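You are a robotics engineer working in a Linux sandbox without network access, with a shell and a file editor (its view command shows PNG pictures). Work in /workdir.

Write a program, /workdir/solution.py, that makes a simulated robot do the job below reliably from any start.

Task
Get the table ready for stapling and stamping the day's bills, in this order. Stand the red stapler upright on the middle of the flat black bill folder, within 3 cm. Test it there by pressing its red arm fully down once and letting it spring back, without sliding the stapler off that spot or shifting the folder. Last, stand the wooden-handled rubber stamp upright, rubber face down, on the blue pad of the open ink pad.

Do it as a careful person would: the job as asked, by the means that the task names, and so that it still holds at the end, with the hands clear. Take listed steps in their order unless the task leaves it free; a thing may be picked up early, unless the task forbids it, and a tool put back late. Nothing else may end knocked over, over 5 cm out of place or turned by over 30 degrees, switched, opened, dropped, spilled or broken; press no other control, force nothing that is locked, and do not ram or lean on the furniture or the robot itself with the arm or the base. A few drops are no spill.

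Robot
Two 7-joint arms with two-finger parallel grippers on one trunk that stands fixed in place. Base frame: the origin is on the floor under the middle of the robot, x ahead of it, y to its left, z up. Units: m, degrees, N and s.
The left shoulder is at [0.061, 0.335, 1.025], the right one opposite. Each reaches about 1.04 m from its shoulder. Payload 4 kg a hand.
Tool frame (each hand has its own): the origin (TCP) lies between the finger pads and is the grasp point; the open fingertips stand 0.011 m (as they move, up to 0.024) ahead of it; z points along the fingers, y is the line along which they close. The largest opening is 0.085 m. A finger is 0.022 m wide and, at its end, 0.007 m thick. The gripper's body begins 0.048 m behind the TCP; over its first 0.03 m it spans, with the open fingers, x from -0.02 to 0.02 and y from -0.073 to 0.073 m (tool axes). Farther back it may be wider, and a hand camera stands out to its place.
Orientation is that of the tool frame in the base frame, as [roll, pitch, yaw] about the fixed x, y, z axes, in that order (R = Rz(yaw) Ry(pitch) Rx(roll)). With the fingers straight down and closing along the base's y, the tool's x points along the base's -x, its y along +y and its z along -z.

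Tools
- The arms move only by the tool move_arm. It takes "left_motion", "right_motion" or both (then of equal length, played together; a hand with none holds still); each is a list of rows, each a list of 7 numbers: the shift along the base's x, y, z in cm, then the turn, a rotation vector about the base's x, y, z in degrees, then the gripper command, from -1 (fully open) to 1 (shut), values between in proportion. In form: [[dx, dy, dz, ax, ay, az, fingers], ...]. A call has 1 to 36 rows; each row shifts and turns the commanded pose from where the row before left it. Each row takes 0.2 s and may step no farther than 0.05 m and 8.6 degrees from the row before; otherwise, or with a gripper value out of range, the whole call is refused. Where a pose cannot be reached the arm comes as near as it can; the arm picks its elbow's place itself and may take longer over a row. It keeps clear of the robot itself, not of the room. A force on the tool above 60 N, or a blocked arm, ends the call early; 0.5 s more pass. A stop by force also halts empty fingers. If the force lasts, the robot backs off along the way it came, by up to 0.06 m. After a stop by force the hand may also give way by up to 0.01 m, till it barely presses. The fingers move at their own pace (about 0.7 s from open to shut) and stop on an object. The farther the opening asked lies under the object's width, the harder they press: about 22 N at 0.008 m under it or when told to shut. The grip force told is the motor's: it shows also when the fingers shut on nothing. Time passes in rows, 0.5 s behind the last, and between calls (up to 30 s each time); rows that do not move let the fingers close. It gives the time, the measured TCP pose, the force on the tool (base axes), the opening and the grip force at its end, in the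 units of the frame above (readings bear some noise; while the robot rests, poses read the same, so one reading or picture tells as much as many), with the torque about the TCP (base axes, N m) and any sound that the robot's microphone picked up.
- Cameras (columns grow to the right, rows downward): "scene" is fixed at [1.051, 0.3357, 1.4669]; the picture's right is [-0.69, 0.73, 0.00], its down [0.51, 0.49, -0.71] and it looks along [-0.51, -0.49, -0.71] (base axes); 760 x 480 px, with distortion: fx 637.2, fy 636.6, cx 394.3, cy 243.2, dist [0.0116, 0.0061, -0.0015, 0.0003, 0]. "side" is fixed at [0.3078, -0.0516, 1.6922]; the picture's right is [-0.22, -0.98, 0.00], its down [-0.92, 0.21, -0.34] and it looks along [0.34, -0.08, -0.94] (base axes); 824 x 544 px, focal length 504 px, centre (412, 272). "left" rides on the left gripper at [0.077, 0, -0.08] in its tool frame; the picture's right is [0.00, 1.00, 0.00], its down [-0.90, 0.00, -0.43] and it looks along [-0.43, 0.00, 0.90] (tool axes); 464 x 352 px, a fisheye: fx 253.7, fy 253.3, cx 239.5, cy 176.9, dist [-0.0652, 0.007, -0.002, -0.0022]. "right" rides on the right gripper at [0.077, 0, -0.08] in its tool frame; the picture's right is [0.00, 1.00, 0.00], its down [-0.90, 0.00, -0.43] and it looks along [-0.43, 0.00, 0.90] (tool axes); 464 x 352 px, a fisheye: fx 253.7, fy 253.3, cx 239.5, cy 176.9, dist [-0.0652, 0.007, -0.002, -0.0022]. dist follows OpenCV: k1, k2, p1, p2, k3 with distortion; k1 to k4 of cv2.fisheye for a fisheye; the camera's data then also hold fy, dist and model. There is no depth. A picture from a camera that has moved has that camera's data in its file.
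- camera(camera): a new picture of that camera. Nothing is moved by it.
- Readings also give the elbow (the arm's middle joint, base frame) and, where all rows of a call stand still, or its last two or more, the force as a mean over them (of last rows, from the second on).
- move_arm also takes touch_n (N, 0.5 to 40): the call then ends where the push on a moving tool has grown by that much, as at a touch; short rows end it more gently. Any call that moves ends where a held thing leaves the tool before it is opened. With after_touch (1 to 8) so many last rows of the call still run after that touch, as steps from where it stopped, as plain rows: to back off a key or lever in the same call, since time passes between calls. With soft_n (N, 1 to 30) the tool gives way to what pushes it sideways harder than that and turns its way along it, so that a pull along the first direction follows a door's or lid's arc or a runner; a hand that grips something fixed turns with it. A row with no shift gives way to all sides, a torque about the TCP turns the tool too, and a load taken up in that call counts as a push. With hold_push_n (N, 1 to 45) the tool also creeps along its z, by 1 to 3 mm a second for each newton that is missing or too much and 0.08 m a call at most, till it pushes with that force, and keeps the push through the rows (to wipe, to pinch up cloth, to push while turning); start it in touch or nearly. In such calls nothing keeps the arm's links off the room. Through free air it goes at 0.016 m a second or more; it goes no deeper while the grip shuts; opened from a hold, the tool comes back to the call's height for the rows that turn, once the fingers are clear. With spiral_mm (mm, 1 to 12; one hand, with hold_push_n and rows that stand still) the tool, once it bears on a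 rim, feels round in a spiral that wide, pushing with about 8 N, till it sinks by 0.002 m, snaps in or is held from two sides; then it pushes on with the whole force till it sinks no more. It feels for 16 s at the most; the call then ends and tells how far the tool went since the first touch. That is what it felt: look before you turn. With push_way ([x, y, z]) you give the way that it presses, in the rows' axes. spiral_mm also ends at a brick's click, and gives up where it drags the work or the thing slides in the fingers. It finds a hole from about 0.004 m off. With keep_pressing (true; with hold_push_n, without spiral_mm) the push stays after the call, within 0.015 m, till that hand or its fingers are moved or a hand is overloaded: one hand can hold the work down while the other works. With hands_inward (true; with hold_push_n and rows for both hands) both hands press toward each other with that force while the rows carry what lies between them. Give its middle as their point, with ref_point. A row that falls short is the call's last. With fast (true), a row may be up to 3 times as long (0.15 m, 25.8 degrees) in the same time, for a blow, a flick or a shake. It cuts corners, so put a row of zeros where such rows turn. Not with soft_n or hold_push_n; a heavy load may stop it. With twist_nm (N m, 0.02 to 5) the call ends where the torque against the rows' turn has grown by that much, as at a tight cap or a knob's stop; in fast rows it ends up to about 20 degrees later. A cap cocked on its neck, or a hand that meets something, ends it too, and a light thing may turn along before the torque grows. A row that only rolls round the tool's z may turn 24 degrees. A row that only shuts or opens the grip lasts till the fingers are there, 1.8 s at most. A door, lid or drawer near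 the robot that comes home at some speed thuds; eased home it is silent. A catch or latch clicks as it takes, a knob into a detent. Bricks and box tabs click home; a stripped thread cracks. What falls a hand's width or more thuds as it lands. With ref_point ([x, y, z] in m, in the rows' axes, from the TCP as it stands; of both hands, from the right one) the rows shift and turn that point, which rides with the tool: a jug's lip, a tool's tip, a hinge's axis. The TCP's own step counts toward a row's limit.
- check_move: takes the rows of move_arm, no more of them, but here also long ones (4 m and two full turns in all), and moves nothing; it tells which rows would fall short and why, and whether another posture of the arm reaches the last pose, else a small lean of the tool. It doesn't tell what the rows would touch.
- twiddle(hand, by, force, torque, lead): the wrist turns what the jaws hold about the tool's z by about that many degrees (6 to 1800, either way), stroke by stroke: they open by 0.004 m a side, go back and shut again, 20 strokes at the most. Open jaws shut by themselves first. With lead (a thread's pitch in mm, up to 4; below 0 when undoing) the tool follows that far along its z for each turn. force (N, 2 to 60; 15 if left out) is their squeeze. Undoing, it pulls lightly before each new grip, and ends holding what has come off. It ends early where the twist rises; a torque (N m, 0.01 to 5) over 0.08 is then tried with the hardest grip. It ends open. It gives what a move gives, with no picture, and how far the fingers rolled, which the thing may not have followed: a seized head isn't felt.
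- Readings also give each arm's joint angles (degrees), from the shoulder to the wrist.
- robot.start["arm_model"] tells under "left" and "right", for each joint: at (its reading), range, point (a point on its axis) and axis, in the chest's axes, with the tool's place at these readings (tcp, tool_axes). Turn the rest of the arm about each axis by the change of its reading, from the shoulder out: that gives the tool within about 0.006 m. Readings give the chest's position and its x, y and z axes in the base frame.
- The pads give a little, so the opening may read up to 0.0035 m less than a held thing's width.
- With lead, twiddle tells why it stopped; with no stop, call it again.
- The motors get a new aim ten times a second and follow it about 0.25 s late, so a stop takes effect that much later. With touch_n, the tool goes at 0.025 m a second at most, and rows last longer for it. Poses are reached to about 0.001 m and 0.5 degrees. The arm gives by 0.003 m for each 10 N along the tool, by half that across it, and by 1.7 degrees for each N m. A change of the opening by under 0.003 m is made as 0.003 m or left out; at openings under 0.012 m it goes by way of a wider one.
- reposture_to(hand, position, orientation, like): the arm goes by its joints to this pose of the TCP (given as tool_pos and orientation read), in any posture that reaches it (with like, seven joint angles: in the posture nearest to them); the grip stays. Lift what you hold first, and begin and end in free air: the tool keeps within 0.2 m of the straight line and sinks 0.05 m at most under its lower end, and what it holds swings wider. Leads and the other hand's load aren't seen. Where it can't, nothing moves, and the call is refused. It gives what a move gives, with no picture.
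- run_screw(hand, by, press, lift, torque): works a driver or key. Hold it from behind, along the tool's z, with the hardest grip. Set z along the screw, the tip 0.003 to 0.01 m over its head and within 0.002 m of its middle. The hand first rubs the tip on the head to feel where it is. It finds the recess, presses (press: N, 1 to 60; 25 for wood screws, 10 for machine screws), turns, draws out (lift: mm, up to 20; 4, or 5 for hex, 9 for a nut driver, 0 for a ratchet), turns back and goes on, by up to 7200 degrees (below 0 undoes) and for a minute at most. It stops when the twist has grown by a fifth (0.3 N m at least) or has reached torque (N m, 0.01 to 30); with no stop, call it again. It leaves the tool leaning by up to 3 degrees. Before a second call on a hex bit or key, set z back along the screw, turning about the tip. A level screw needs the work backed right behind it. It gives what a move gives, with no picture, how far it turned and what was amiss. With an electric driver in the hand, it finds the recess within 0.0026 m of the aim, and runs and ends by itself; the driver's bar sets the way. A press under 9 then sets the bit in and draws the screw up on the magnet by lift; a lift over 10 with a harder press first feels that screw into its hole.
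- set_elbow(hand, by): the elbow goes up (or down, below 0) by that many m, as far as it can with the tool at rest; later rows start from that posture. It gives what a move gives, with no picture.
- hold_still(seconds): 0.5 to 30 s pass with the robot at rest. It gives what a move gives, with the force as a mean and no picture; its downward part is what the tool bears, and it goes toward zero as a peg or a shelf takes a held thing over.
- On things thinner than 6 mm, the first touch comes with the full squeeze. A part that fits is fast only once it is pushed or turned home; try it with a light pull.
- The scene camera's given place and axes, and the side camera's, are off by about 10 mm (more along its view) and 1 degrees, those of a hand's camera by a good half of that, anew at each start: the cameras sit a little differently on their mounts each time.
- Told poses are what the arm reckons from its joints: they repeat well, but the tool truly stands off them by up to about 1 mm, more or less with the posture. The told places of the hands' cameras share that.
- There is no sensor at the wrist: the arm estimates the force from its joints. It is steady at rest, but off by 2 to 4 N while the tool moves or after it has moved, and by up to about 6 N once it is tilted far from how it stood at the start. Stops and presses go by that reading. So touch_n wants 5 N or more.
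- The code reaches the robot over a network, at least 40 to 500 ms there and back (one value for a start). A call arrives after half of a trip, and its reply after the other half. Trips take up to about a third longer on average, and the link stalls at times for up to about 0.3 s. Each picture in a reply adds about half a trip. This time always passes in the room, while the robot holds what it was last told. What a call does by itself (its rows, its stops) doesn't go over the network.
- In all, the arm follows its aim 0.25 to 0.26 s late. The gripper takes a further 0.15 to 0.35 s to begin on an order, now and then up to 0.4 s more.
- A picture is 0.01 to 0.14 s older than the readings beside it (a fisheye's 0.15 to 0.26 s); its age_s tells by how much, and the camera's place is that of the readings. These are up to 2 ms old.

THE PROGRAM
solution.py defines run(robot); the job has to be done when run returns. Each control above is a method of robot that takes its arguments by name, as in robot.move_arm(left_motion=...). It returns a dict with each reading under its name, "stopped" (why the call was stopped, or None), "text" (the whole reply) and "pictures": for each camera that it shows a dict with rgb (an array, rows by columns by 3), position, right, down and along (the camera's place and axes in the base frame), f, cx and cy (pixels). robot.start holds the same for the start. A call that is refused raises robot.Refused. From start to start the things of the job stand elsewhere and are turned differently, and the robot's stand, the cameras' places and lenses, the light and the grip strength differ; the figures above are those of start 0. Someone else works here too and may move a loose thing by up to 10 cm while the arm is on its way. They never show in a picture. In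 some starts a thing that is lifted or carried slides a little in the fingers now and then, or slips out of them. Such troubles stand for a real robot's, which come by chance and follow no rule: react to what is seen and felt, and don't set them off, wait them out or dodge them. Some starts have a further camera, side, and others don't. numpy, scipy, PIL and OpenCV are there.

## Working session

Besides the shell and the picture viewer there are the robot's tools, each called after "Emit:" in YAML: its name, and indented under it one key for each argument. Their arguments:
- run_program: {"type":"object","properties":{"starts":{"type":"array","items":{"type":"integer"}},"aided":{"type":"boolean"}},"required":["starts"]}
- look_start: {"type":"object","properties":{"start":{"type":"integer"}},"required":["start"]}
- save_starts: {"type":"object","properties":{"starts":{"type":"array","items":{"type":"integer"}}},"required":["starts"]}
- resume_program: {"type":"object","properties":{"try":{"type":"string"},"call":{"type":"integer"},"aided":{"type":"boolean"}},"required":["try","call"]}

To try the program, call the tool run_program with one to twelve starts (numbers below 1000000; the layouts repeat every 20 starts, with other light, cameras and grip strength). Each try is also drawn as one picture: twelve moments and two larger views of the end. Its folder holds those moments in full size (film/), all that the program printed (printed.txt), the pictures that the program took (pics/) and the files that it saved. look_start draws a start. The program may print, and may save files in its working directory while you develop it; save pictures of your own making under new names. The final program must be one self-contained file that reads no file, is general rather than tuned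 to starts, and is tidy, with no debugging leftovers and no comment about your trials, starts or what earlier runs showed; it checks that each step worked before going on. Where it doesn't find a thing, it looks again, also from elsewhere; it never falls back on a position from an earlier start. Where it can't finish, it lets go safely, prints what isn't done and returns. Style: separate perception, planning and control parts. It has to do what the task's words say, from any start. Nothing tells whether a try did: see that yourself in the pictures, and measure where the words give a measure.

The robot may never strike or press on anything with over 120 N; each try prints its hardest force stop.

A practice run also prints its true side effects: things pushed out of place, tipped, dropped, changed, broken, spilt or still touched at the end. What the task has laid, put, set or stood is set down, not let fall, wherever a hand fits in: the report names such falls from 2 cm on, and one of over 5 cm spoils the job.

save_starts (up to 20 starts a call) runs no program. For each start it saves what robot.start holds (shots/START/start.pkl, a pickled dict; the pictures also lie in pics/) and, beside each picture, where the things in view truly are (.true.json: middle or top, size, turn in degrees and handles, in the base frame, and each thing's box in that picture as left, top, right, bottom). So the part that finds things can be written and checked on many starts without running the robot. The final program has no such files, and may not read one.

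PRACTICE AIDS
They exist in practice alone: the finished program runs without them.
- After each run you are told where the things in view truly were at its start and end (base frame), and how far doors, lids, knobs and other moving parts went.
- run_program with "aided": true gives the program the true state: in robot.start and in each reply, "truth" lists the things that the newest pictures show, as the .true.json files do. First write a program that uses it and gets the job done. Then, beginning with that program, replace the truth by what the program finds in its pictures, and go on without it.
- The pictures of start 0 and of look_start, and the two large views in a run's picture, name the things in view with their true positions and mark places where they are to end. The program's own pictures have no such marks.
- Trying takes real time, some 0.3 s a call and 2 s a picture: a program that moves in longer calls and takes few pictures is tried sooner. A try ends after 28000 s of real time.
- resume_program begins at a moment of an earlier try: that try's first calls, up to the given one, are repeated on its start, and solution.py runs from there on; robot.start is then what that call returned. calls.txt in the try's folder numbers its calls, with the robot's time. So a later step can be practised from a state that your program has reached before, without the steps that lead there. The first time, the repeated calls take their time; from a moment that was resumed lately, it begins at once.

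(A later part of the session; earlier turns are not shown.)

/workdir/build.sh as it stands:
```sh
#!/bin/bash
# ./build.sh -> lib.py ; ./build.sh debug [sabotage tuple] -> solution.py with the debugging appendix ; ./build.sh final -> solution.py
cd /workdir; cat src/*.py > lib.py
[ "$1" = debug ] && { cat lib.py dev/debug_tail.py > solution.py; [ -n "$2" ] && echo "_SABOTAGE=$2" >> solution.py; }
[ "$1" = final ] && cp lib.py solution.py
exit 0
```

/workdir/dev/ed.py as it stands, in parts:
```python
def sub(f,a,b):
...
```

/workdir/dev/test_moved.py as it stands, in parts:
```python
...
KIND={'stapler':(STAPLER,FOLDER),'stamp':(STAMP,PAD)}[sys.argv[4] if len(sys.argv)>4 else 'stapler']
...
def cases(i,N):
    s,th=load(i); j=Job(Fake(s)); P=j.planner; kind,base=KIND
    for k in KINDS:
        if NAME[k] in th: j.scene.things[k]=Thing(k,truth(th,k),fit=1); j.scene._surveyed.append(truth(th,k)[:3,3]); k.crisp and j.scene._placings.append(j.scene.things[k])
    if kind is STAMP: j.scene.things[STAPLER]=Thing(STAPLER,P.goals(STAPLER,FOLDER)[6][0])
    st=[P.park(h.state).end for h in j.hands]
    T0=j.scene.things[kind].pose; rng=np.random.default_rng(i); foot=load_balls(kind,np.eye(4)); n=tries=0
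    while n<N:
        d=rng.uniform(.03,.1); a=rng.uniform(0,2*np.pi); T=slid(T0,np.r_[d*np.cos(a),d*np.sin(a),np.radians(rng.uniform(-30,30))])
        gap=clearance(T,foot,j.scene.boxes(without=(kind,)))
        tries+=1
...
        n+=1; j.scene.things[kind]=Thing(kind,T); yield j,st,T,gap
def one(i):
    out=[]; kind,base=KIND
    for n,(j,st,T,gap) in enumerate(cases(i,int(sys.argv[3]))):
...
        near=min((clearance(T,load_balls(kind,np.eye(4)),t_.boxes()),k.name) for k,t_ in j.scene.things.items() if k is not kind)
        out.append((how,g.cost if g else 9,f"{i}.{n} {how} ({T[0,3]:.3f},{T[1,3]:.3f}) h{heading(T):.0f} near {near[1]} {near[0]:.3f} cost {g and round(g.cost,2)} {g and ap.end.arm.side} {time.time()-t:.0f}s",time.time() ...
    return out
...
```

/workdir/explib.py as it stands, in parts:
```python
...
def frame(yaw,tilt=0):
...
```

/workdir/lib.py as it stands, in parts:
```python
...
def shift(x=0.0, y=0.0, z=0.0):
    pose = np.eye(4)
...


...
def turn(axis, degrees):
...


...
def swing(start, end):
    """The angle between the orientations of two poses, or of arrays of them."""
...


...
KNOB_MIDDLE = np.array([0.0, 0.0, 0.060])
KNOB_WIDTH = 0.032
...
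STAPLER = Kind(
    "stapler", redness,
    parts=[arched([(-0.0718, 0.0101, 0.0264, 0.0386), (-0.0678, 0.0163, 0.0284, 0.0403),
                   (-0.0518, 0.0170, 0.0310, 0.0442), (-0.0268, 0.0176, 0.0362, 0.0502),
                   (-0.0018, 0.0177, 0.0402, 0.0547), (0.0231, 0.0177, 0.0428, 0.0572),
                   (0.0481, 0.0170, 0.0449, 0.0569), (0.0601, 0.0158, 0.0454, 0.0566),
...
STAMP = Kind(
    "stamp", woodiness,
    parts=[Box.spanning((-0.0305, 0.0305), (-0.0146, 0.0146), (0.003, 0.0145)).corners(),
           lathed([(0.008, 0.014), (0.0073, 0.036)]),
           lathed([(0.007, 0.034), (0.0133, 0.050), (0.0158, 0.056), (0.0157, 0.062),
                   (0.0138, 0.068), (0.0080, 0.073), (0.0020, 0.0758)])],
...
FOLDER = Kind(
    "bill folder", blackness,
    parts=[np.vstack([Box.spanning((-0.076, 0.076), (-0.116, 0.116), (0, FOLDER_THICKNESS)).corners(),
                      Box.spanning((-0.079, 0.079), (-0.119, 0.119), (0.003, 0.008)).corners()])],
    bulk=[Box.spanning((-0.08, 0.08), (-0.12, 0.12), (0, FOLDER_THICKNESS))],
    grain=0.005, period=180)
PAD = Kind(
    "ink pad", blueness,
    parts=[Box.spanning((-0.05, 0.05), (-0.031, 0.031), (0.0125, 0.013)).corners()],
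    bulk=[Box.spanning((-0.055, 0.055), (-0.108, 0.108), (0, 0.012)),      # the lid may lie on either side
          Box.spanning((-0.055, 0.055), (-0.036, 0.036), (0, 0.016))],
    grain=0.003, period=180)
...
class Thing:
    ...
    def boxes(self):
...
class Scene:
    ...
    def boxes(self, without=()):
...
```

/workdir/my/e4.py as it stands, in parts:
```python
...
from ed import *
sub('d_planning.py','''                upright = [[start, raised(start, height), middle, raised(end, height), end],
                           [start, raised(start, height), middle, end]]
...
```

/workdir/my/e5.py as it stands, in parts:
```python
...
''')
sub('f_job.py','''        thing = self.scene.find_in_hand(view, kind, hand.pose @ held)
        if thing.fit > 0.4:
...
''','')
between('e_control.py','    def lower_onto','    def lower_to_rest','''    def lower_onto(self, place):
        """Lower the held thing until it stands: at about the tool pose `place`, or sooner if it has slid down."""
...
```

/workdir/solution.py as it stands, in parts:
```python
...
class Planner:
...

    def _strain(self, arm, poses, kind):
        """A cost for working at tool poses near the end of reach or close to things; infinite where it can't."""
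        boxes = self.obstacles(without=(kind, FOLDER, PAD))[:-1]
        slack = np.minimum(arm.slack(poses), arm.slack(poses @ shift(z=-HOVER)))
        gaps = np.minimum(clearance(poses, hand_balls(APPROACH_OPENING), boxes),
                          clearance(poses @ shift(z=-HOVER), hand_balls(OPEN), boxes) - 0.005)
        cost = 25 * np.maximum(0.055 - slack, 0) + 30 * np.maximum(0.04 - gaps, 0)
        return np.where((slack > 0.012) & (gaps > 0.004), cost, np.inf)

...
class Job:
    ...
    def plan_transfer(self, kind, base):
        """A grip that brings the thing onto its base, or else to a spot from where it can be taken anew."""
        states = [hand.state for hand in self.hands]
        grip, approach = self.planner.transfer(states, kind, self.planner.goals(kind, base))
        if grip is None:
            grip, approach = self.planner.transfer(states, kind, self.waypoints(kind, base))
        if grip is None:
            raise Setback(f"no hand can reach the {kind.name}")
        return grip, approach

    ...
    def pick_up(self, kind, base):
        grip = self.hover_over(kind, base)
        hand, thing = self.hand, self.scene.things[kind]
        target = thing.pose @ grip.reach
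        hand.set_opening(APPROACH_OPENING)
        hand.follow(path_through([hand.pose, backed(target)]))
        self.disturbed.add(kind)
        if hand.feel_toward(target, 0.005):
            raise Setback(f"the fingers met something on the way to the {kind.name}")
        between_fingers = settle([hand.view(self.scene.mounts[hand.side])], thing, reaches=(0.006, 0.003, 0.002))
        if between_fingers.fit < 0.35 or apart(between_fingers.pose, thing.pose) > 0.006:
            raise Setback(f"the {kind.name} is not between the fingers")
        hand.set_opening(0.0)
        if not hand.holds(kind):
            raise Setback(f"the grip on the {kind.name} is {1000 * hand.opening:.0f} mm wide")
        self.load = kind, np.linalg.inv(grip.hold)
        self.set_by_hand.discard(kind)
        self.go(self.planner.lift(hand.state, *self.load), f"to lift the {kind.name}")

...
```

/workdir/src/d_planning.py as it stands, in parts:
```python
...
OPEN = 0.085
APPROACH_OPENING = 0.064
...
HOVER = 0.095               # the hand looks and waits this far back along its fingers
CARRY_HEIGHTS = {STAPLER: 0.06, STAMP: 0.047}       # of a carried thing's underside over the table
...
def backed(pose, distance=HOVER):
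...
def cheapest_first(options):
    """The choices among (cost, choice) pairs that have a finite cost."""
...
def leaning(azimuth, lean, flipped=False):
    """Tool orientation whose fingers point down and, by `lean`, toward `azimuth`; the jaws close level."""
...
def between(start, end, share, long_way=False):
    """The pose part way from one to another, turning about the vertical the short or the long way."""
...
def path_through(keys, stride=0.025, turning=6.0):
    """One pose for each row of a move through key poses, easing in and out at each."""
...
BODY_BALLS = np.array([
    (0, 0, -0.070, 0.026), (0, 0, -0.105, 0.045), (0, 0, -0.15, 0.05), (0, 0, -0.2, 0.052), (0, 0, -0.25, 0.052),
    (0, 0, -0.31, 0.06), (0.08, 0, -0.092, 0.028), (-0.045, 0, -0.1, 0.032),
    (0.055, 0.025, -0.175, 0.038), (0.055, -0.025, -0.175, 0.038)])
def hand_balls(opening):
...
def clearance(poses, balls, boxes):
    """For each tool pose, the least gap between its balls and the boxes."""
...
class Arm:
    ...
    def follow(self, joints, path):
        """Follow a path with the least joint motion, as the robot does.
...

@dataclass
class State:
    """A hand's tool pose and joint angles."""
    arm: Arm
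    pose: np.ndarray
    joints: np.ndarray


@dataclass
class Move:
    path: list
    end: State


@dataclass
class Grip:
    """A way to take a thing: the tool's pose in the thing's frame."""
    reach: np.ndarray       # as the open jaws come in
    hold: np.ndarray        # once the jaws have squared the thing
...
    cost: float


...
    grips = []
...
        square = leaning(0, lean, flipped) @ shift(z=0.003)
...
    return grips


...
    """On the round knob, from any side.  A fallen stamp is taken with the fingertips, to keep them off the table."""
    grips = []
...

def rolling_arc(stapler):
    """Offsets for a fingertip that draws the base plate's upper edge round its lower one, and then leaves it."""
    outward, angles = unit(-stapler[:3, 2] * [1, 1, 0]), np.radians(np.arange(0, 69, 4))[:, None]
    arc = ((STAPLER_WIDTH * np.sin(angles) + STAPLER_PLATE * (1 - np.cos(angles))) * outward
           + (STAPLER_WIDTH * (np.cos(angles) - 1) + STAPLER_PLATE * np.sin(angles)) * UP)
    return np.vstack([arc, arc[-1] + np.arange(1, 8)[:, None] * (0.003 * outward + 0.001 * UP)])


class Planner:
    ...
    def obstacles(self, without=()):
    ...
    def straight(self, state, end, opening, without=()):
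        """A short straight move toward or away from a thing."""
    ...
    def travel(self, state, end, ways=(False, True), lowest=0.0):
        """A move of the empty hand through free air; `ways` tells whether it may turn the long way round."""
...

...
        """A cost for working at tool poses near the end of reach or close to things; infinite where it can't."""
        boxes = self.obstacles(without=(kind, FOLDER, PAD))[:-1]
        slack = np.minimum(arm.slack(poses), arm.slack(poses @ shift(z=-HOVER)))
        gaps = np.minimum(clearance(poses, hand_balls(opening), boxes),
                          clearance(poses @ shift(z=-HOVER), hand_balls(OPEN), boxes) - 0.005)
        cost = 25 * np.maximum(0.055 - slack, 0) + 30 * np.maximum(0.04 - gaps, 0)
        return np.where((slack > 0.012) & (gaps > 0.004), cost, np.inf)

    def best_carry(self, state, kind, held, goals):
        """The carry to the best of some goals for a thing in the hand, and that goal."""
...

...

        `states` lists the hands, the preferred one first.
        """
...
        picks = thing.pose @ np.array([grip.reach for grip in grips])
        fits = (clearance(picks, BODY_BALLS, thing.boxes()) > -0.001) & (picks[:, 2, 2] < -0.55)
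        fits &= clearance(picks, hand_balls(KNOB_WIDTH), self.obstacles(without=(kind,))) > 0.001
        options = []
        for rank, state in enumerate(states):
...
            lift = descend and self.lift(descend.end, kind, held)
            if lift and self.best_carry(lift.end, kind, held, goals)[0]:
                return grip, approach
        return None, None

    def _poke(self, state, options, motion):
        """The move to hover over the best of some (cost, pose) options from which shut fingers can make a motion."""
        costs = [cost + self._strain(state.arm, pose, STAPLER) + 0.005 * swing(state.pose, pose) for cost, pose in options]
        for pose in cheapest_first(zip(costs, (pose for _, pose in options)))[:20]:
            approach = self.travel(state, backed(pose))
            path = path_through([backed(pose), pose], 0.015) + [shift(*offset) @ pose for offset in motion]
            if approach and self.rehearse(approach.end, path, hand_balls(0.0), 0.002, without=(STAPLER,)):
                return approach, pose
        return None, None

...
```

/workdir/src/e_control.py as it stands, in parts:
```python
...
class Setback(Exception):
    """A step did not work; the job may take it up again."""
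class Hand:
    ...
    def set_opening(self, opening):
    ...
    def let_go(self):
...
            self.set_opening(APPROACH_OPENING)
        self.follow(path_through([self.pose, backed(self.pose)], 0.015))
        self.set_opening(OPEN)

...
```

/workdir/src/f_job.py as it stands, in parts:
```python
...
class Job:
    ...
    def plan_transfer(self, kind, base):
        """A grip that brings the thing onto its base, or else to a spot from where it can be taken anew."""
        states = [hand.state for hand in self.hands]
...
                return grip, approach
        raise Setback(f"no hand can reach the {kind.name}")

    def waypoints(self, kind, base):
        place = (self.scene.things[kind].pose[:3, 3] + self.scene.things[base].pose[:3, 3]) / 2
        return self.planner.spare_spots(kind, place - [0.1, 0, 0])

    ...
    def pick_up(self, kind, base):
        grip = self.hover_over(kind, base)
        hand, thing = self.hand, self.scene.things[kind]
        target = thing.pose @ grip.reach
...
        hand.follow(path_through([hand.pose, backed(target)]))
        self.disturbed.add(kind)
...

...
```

```bash
cd /workdir && export OMP_NUM_THREADS=1 OPENBLAS_NUM_THREADS=1 && grep -n "APPROACH_OPENING\|GRIPS" src/*.py && cat > my/e6.py <<'EOF'
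import sys; sys.path.insert(0,'dev')
from ed import *
sub('d_planning.py','APPROACH_OPENING = 0.064\n','APPROACH_OPENING = 0.064\nSNUG_OPENING = 0.048        # for a thing that stands close beside another\n')
between('d_planning.py','@dataclass\nclass Grip:','def rolling_arc','''@dataclass
class Grip:
    """A way to take a thing: the tool's pose in the thing's frame."""
    reach: np.ndarray       # as the open jaws come in
    hold: np.ndarray        # once the jaws have squared the thing
    opening: float
    cost: float


def stapler_grips(opening, offsets):
    """Across the red shell, at some offsets from the centre of weight.  Askew grips are for the edge of reach."""
    grips = []
    for offset, lean, flipped in product(offsets, range(-40, 41, 10), (False, True)):
        at_shell = shift(x=offset - 0.003, z=0.044 + 0.12 * offset)
        square = leaning(0, lean, flipped) @ shift(z=0.003)
        for skew, roll in product((0, -10, 10), (0, -5, 5, -10, 10, -20, 20)):
            cost = 0.012 * abs(lean) + 0.08 * abs(skew) + 0.12 * abs(roll) + 2000 * offset ** 2
            grips.append(Grip(at_shell @ turn("z", skew) @ turn("x", roll) @ square, at_shell @ square, opening, cost))
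    return grips


def stamp_grips(opening):
    """On the round knob, from any side.  A fallen stamp is taken with the fingertips, to keep them off the table."""
    grips = []
    slants = [(lean, 0.0) for lean in range(0, 51, 10)] + list(product(range(40, 81, 10), (0.015, 0.02)))
    for azimuth, (lean, back), flipped in product(range(0, 360, 15), slants, (False, True)):
        if lean or not flipped:
            pose = backed(shift(*KNOB_MIDDLE) @ leaning(azimuth, lean, flipped), back)
            block_hidden = flipped and lean > 10        # the camera then looks down the stamp's axis
            grips.append(Grip(pose, pose, opening, 0.015 * lean + (back / 0.015) ** 3 + 0.2 * block_hidden))
    return grips


ROOMY_GRIPS = {STAPLER: stapler_grips(APPROACH_OPENING, [0.0]), STAMP: stamp_grips(APPROACH_OPENING)}
SNUG_GRIPS = {STAPLER: stapler_grips(SNUG_OPENING, np.arange(-2, 3) * 0.015), STAMP: stamp_grips(SNUG_OPENING)}


''')
sub('d_planning.py','def _strain(self, arm, poses, kind):','def _strain(self, arm, poses, kind, opening=APPROACH_OPENING):')
sub('d_planning.py','clearance(poses, hand_balls(APPROACH_OPENING), boxes),','clearance(poses, hand_balls(opening), boxes),')
between('d_planning.py','    def transfer(self','    def _poke','''    def transfer(self, states, kind, grips, goals):
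        """The best of some grips, and the move to hover over it, from which a thing can be brought to one of the goals.

        `states` lists the hands, the preferred one first.
        """
        thing, opening = self.scene.things[kind], grips[0].opening
        picks = thing.pose @ np.array([grip.reach for grip in grips])
        fits = (clearance(picks, BODY_BALLS, thing.boxes()) > -0.001) & (picks[:, 2, 2] < -0.55)
        fits &= clearance(picks, hand_balls(KNOB_WIDTH), self.obstacles(without=(kind,))) > 0.001
        options = []
        for rank, state in enumerate(states):
            costs = self._strain(state.arm, picks, kind, opening) + 0.002 * swing(state.pose, picks) + 0.6 * rank
            for number in np.flatnonzero(fits & np.isfinite(costs)):
                grip, pick = grips[number], picks[number]
                places = np.array([goal for goal, _ in goals]) @ grip.hold
                to_place = self._strain(state.arm, places, kind) + 0.005 * swing(pick, places) + [cost for _, cost in goals]
                options.append((costs[number] + grip.cost + to_place.min(), (state, grip, pick)))
        for state, grip, pick in cheapest_first(options)[:40]:
            held = np.linalg.inv(grip.hold)
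            approach = self.travel(state, backed(pick))
            descend = approach and self.straight(approach.end, pick, opening, without=(kind,))
            lift = descend and self.lift(descend.end, kind, held)
            if lift and self.best_carry(lift.end, kind, held, goals)[0]:
                return grip, approach
        return None, None

''')
between('f_job.py','''        grip, approach = self.planner.transfer(states, kind, self.planner.goals''','    def waypoints','''        for goals, grips in product((self.planner.goals, self.waypoints), (ROOMY_GRIPS, SNUG_GRIPS)):
            grip, approach = self.planner.transfer(states, kind, grips[kind], goals(kind, base))
            if grip is not None:
                return grip, approach
        raise Setback(f"no hand can reach the {kind.name}")

''')
sub('f_job.py','hand.set_opening(APPROACH_OPENING)','hand.set_opening(grip.opening)')
sub('e_control.py','''        self.set_opening(APPROACH_OPENING)
        self.follow(path_through([self.pose, backed''','''        if self.asked_opening < SNUG_OPENING:
            self.set_opening(APPROACH_OPENING)
        self.follow(path_through([self.pose, backed''')
EOF
python3 my/e6.py && ./build.sh && sed -i 's/T(P.transfer,\[st\[h\] for h in order\],kind,P.goals/T(P.transfer,[st[h] for h in order],kind,ROOMY_GRIPS[kind],P.goals/' dev/test_plan.py && python3 - <<'EOF'
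s=open('dev/test_moved.py').read()
a=s.index("P=j.planner; t=time.time()"); b=s.index("        near=")
s=s[:a]+'''P=j.planner; t=time.time(); how='FAIL'
        for h,(goals,grips) in zip(('direct','snug','via','snugvia'),product((P.goals,j.waypoints),(ROOMY_GRIPS,SNUG_GRIPS))):
            g,ap=P.transfer(st,kind,grips[kind],goals(kind,base))
            if g: how=h; break
'''+s[b:]
s=s.replace("        if gap<.008: continue\n","        tries+=1\n        if tries>3000: return\n        if gap<.008 or (TIGHT and clearance(T,foot,j.scene.boxes(without=(kind,FOLDER,PAD)))>.03): continue\n").replace("n=0\n","n=tries=0\n").replace("def cases","TIGHT=len(sys.argv)>5\ndef cases")
open('dev/test_moved.py','w').write(s)
EOF
time python3 dev/test_moved.py 0 20 12 stapler tight
```

```text
src/d_planning.py:6:APPROACH_OPENING = 0.064
src/d_planning.py:203:GRIPS = {STAPLER: stapler_grips(), STAMP: stamp_grips()}
src/d_planning.py:379:        lower = carry and self.straight(carry.end, place, APPROACH_OPENING, without=(kind,))
src/d_planning.py:380:        leave = lower and self.straight(lower.end, backed(place), APPROACH_OPENING, without=(kind,))
src/d_planning.py:387:        gaps = np.minimum(clearance(poses, hand_balls(APPROACH_OPENING), boxes),
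src/d_planning.py:407:        thing, grips = self.scene.things[kind], GRIPS[kind]
src/d_planning.py:422:            descend = approach and self.straight(approach.end, picks[number], APPROACH_OPENING, without=(kind,))
src/e_control.py:110:        self.set_opening(APPROACH_OPENING)
src/f_job.py:169:        hand.set_opening(APPROACH_OPENING)
6.1 snug (0.721,0.004) h109 near stamp 0.023 cost 2.96 left 1s
6.6 direct (0.691,0.061) h159 near ink pad 0.020 cost 3.68 left 1s
6.9 snug (0.712,0.026) h114 near stamp 0.021 cost 1.49 left 2s
8.4 direct (0.714,0.001) h80 near stamp 0.021 cost 2.48 right 0s
12.6 snug (0.621,-0.039) h101 near stamp 0.012 cost 1.37 left 1s
14.5 direct (0.849,0.140) h92 near stamp 0.010 cost 2.64 left 0s
14.6 direct (0.814,0.144) h85 near stamp 0.014 cost 2.4 left 0s
14.10 snug (0.796,0.055) h98 near stamp 0.010 cost 1.73 left 0s
17.4 direct (0.592,-0.025) h85 near stamp 0.009 cost 1.64 right 0s
17.11 snug (0.589,0.025) h79 near stamp 0.017 cost 0.69 left 1s
19.6 snug (0.568,-0.048) h73 near stamp 0.018 cost 0.57 left 1s
19.7 snug (0.572,-0.057) h76 near stamp 0.010 cost 1.17 left 1s
205 0 fail; mean time 0.5605733964501358
real	1m6.252s
user	2m6.421s
sys	0m0.471s
```

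```bash
cd /workdir && ls && cat build.sh && wc -l src/*.py && ls runs | tail -5
```

```text
build.sh
dev
explib.py
lib.py
mont.py
my
pics
runs
shots
show.sh
solution.py
src
start0
tab.py
#!/bin/bash
# ./build.sh -> lib.py ; ./build.sh debug [sabotage tuple] -> solution.py with the debugging appendix ; ./build.sh final -> solution.py
cd /workdir; cat src/*.py > lib.py
[ "$1" = debug ] && { cat lib.py dev/debug_tail.py > solution.py; [ -n "$2" ] && echo "_SABOTAGE=$2" >> solution.py; }
[ "$1" = final ] && cp lib.py solution.py
exit 0
  122 src/a_geometry.py
  136 src/b_shapes.py
  484 src/c_perception.py
  462 src/d_planning.py
  149 src/e_control.py
  328 src/f_job.py
 1681 total
015_start75
015_start76
015_start77
015_start78
015_start79
```

```bash
cd /workdir && cat src/a_geometry.py src/b_shapes.py
```

```text
"""Get a table ready for stapling and stamping bills.

The stapler is stood on the middle of the bill folder and pressed once, then the
rubber stamp is stood on the blue ink pad.

The file has five parts: geometry, the shapes of the things, perception, planning
and control, followed by the job itself.  Lengths are in metres, angles in degrees
unless a name says otherwise, and a pose is a 4 x 4 matrix in the base frame.
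"""
from dataclasses import dataclass, field
from itertools import product
from typing import Callable

import cv2
import numpy as np
from scipy import ndimage
from scipy.optimize import least_squares
from scipy.spatial.transform import Rotation


# =============================================================================
# Geometry
# =============================================================================

UP = np.array([0.0, 0.0, 1.0])


def shift(x=0.0, y=0.0, z=0.0):
    pose = np.eye(4)
    pose[:3, 3] = x, y, z
    return pose


def spin(rotvec):
    """Pose that turns by a rotation vector given in radians."""
    pose = np.eye(4)
    pose[:3, :3] = cv2.Rodrigues(np.asarray(rotvec, float))[0]
    return pose


def turn(axis, degrees):
    return spin(np.eye(3)["xyz".index(axis)] * np.radians(degrees))


def rotvec_between(start, end):
    """Rotation vector (radians, base axes) that turns one pose into another."""
    return Rotation.from_matrix(end[:3, :3] @ start[:3, :3].T).as_rotvec()


def swing(start, end):
    """The angle between the orientations of two poses, or of arrays of them."""
    trace = (start[..., :3, :3] * end[..., :3, :3]).sum(axis=(-2, -1))
    return np.degrees(np.arccos(np.clip((trace - 1) / 2, -1, 1)))


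def turned_about(pose, rotation, point):
    return shift(*point) @ rotation @ shift(*-np.asarray(point)) @ pose


def tipped_to(pose, direction, wanted):
    """A pose turned on the spot, the shortest way, so that a direction that rides with it becomes the wanted one."""
    angle = np.arccos(np.clip(direction @ wanted, -1, 1))
    return turned_about(pose, spin(angle * unit(np.cross(direction, wanted))), pose[:3, 3])


def apply(pose, points):
    return np.asarray(points) @ pose[:3, :3].T + pose[:3, 3]


def unit(vectors):
    return vectors / (np.linalg.norm(vectors, axis=-1, keepdims=True) + 1e-12)


def heading(pose):
    """Direction of the pose's x axis, seen from above."""
    return np.degrees(np.arctan2(pose[1, 0], pose[0, 0]))


def wrap(degrees, period=360.0):
    return (degrees + period / 2) % period - period / 2


def apart(first, second):
    """Level distance between two poses."""
    return float(np.linalg.norm(first[:2, 3] - second[:2, 3]))


@dataclass
class Box:
    """A cuboid, with the pose of its middle, its half sizes and the radius of its edges."""
    pose: np.ndarray
    half: np.ndarray
    rounding: float = 0.0

    @classmethod
    def spanning(cls, xs, ys, zs, rounding=0.0):
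        ends = np.array([xs, ys, zs], float)
        return cls(shift(*ends.mean(axis=1)), np.ptp(ends, axis=1) / 2, rounding)

    def moved(self, pose):
        return Box(pose @ self.pose, self.half, self.rounding)

    def corners(self):
        return apply(self.pose, np.array(list(product((-1, 1), repeat=3))) * self.half)

    def local(self, points):
        return (points - self.pose[:3, 3]) @ self.pose[:3, :3]

    def distance(self, points):
        """Signed distance of points from the surface."""
        beyond = np.abs(self.local(points)) - self.half + self.rounding
        return np.linalg.norm(np.maximum(beyond, 0), axis=-1) + np.minimum(beyond.max(axis=-1), 0) - self.rounding

    def hides(self, eye, points):
        """Whether the box lies between the eye and each point."""
        start = self.local(eye)
        way = self.local(points) - start + 1e-12
        near, far = (-self.half - start) / way, (self.half - start) / way
        enter, leave = np.minimum(near, far).max(axis=-1), np.maximum(near, far).min(axis=-1)
        return (enter < leave) & (enter < 0.98) & (leave > 0)


# =============================================================================
# The things: shapes and colours.  Each has its origin under its middle.
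# =============================================================================

TABLE_HEIGHT = 0.75
SAFE_HEIGHT = TABLE_HEIGHT + 0.37       # a hand up here is above everything on the table
WORK_AREA = Box.spanning((0.15, 1.15), (-0.65, 0.65), (TABLE_HEIGHT, TABLE_HEIGHT))

FOLDER_THICKNESS = 0.012
PAD_HEIGHT = 0.014
STAPLER_WIDTH = 0.038
STAPLER_PLATE = 0.008
SHELL_MIDDLE = np.array([0.0, 0.0, 0.04])
SHELL_UP = unit(np.array([-0.12, 0.0, 1.0]))       # the stapler's red shell rises toward its nose
STAPLER_HINGE = np.array([-0.059, 0.0, 0.024])
STAPLER_PRESS_SPOT = np.array([0.050, 0.0, 0.057])
STAPLER_STROKE = 9.0
KNOB_MIDDLE = np.array([0.0, 0.0, 0.060])
KNOB_WIDTH = 0.032


def redness(r, g, b):
    return (r - g - np.abs(g - b) - 25) / 55


def blueness(r, g, b):
    return (b - (r + g) / 2 - 25) / 45


def woodiness(r, g, b):
    warmth = np.log((r + 10) / (b + 10))
    hue = (g - b) / np.maximum(r - b, 5)
    orange = np.clip((hue - 0.18) / 0.17, 0, 1) * np.clip((1.0 - hue) / 0.15, 0, 1) * np.clip((r - 35) / 30, 0, 1)
    tinted = np.minimum((np.log((r + 10) / (g + 10)) - 0.08) / 0.2 * np.clip((r - 45) / 30, 0, 1), 1)
    by_blue = ndimage.uniform_filter(ndimage.maximum_filter(np.clip(blueness(r, g, b), 0, 1), 31), 5)
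    # Wood turns lilac where it mirrors the blue pad.
    return ndimage.grey_closing(np.maximum((warmth * orange - 0.27) / 0.40, (tinted + 0.2) * by_blue - 0.2), 5)


def blackness(r, g, b):
    """Darker and less yellow than the table.  In the sun, black shines as brightly as wood, but stays grey."""
    red, yellow = np.log((r + 10) / (g + 10)), np.log((g + 10) / (b + 10))
    tone = yellow + 0.16 * np.log(g + 10)
    table = (red > 0) & (red < 0.2) & (yellow > 0.6 * red) & (g > 50)
    table_tone = np.median(tone[table & (yellow >= np.median(yellow[table]))]) if table.any() else 0.9
    return (table_tone - tone) / 0.28


def leafiness(r, g, b):
    return ndimage.gaussian_filter((np.minimum(g - b, 3 * (g - r)) / (g + 25) - 0.08) / 0.25, 1.5)


def tin_greenness(r, g, b):
    return (np.minimum(g - r, 2 * (b - r) + 12) / (g + 20) - 0.04) / 0.14 * np.clip((g - b + 2) / 6, 0, 1)


def lathed(profile, sides=20):
    """Vertices of a round body from (radius, height) pairs."""
    around = np.linspace(0, 2 * np.pi, sides, endpoint=False)
    return np.array([(r * np.cos(a), r * np.sin(a), z) for r, z in profile for a in around])


def arched(sections):
    """Vertices of a shell from (x, half width, lower edge, crest) cross-sections."""
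    over = np.linspace(0, np.pi, 11)
    across, up = np.sign(np.cos(over)) * np.abs(np.cos(over)) ** 0.39, np.abs(np.sin(over)) ** 0.39
    return np.array([(x, half * y, low + (top - low) * z) for x, half, low, top in sections for y, z in zip(across, up)])


@dataclass(eq=False)
class Kind:
    name: str
    colour: Callable        # picture channels -> about 1 on the thing, 0 beside it
    parts: list             # vertices of the convex parts that have this colour
    bulk: list              # boxes that enclose the whole thing
    grain: float            # cell size for searching it
    period: float           # the turn about z after which it looks the same
    fallen: list = field(default_factory=list)      # ways it can lie when tipped over
    labels: list = field(default_factory=list)      # boxes in which a label may cover the colour
    crisp: bool = True      # whether its outline is sharp enough to be traced


STAPLER = Kind(
    "stapler", redness,
    parts=[arched([(-0.0718, 0.0101, 0.0264, 0.0386), (-0.0678, 0.0163, 0.0284, 0.0403),
                   (-0.0518, 0.0170, 0.0310, 0.0442), (-0.0268, 0.0176, 0.0362, 0.0502),
                   (-0.0018, 0.0177, 0.0402, 0.0547), (0.0231, 0.0177, 0.0428, 0.0572),
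                   (0.0481, 0.0170, 0.0449, 0.0569), (0.0601, 0.0158, 0.0454, 0.0566),
                   (0.0661, 0.0116, 0.0430, 0.0550), (0.0691, 0.0055, 0.0425, 0.0523)])],
    bulk=[Box.spanning((-0.075, 0.075), (-0.019, 0.019), (0, 0.057))],
    grain=0.003, period=360,
    fallen=[shift(z=0.019) @ turn("x", side * 92) @ shift(z=-0.02) for side in (1, -1)])
STAMP = Kind(
    "stamp", woodiness,
    parts=[Box.spanning((-0.0305, 0.0305), (-0.0146, 0.0146), (0.003, 0.0145)).corners(),
           lathed([(0.008, 0.014), (0.0073, 0.036)]),
           lathed([(0.007, 0.034), (0.0133, 0.050), (0.0158, 0.056), (0.0157, 0.062),
                   (0.0138, 0.068), (0.0080, 0.073), (0.0020, 0.0758)])],
    bulk=[Box.spanning((-0.031, 0.031), (-0.016, 0.016), (0, 0.018)),
          Box.spanning((-0.015, 0.015), (-0.015, 0.015), (0.018, 0.078))],
    grain=0.002, period=180,
    fallen=[shift(z=0.016) @ turn("x", side * 90) @ shift(z=-0.03) for side in (1, -1)],
    labels=[Box.spanning((-0.027, 0.027), (-0.016, 0.016), (0, 0.01))])
FOLDER = Kind(
    "bill folder", blackness,
    parts=[np.vstack([Box.spanning((-0.076, 0.076), (-0.116, 0.116), (0, FOLDER_THICKNESS)).corners(),
                      Box.spanning((-0.079, 0.079), (-0.119, 0.119), (0.003, 0.008)).corners()])],
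    bulk=[Box.spanning((-0.08, 0.08), (-0.12, 0.12), (0, FOLDER_THICKNESS))],
    grain=0.005, period=180)
PAD = Kind(
    "ink pad", blueness,
    parts=[Box.spanning((-0.05, 0.05), (-0.031, 0.031), (0.0125, 0.013)).corners()],
    bulk=[Box.spanning((-0.055, 0.055), (-0.108, 0.108), (0, 0.012)),      # the lid may lie on either side
          Box.spanning((-0.055, 0.055), (-0.036, 0.036), (0, 0.016))],
    grain=0.003, period=180)
TREE = Kind(
    "potted tree", leafiness,
    parts=[lathed([(0.075 * np.cos(a), 0.21 + 0.075 * np.sin(a)) for a in np.linspace(-1.4, 1.4, 7)], 12)],
    bulk=[Box.spanning((-0.08, 0.08), (-0.08, 0.08), (0.13, 0.295), rounding=0.07),
          Box.spanning((-0.055, 0.055), (-0.055, 0.055), (-0.04, 0.125), rounding=0.04)],
    grain=0.006, period=10, crisp=False)
DISPENSER = Kind(
    "napkin dispenser", tin_greenness,
    parts=[Box.spanning((-0.047, 0.047), (-0.04, 0.04), (0.115, 0.135)).corners()],
    bulk=[Box.spanning((-0.055, 0.055), (-0.055, 0.055), (-0.01, 0.14), rounding=0.01)],
    grain=0.004, period=180, crisp=False)

JOB_KINDS = (STAPLER, FOLDER, STAMP, PAD)
KINDS = JOB_KINDS + (TREE, DISPENSER)


def fingertip_reach(opening):
    """How far the fingertips stand ahead of the TCP."""
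    return np.interp(opening, (0, 0.02, 0.04, 0.06, 0.085), (0.0245, 0.0242, 0.0225, 0.019, 0.011))
```

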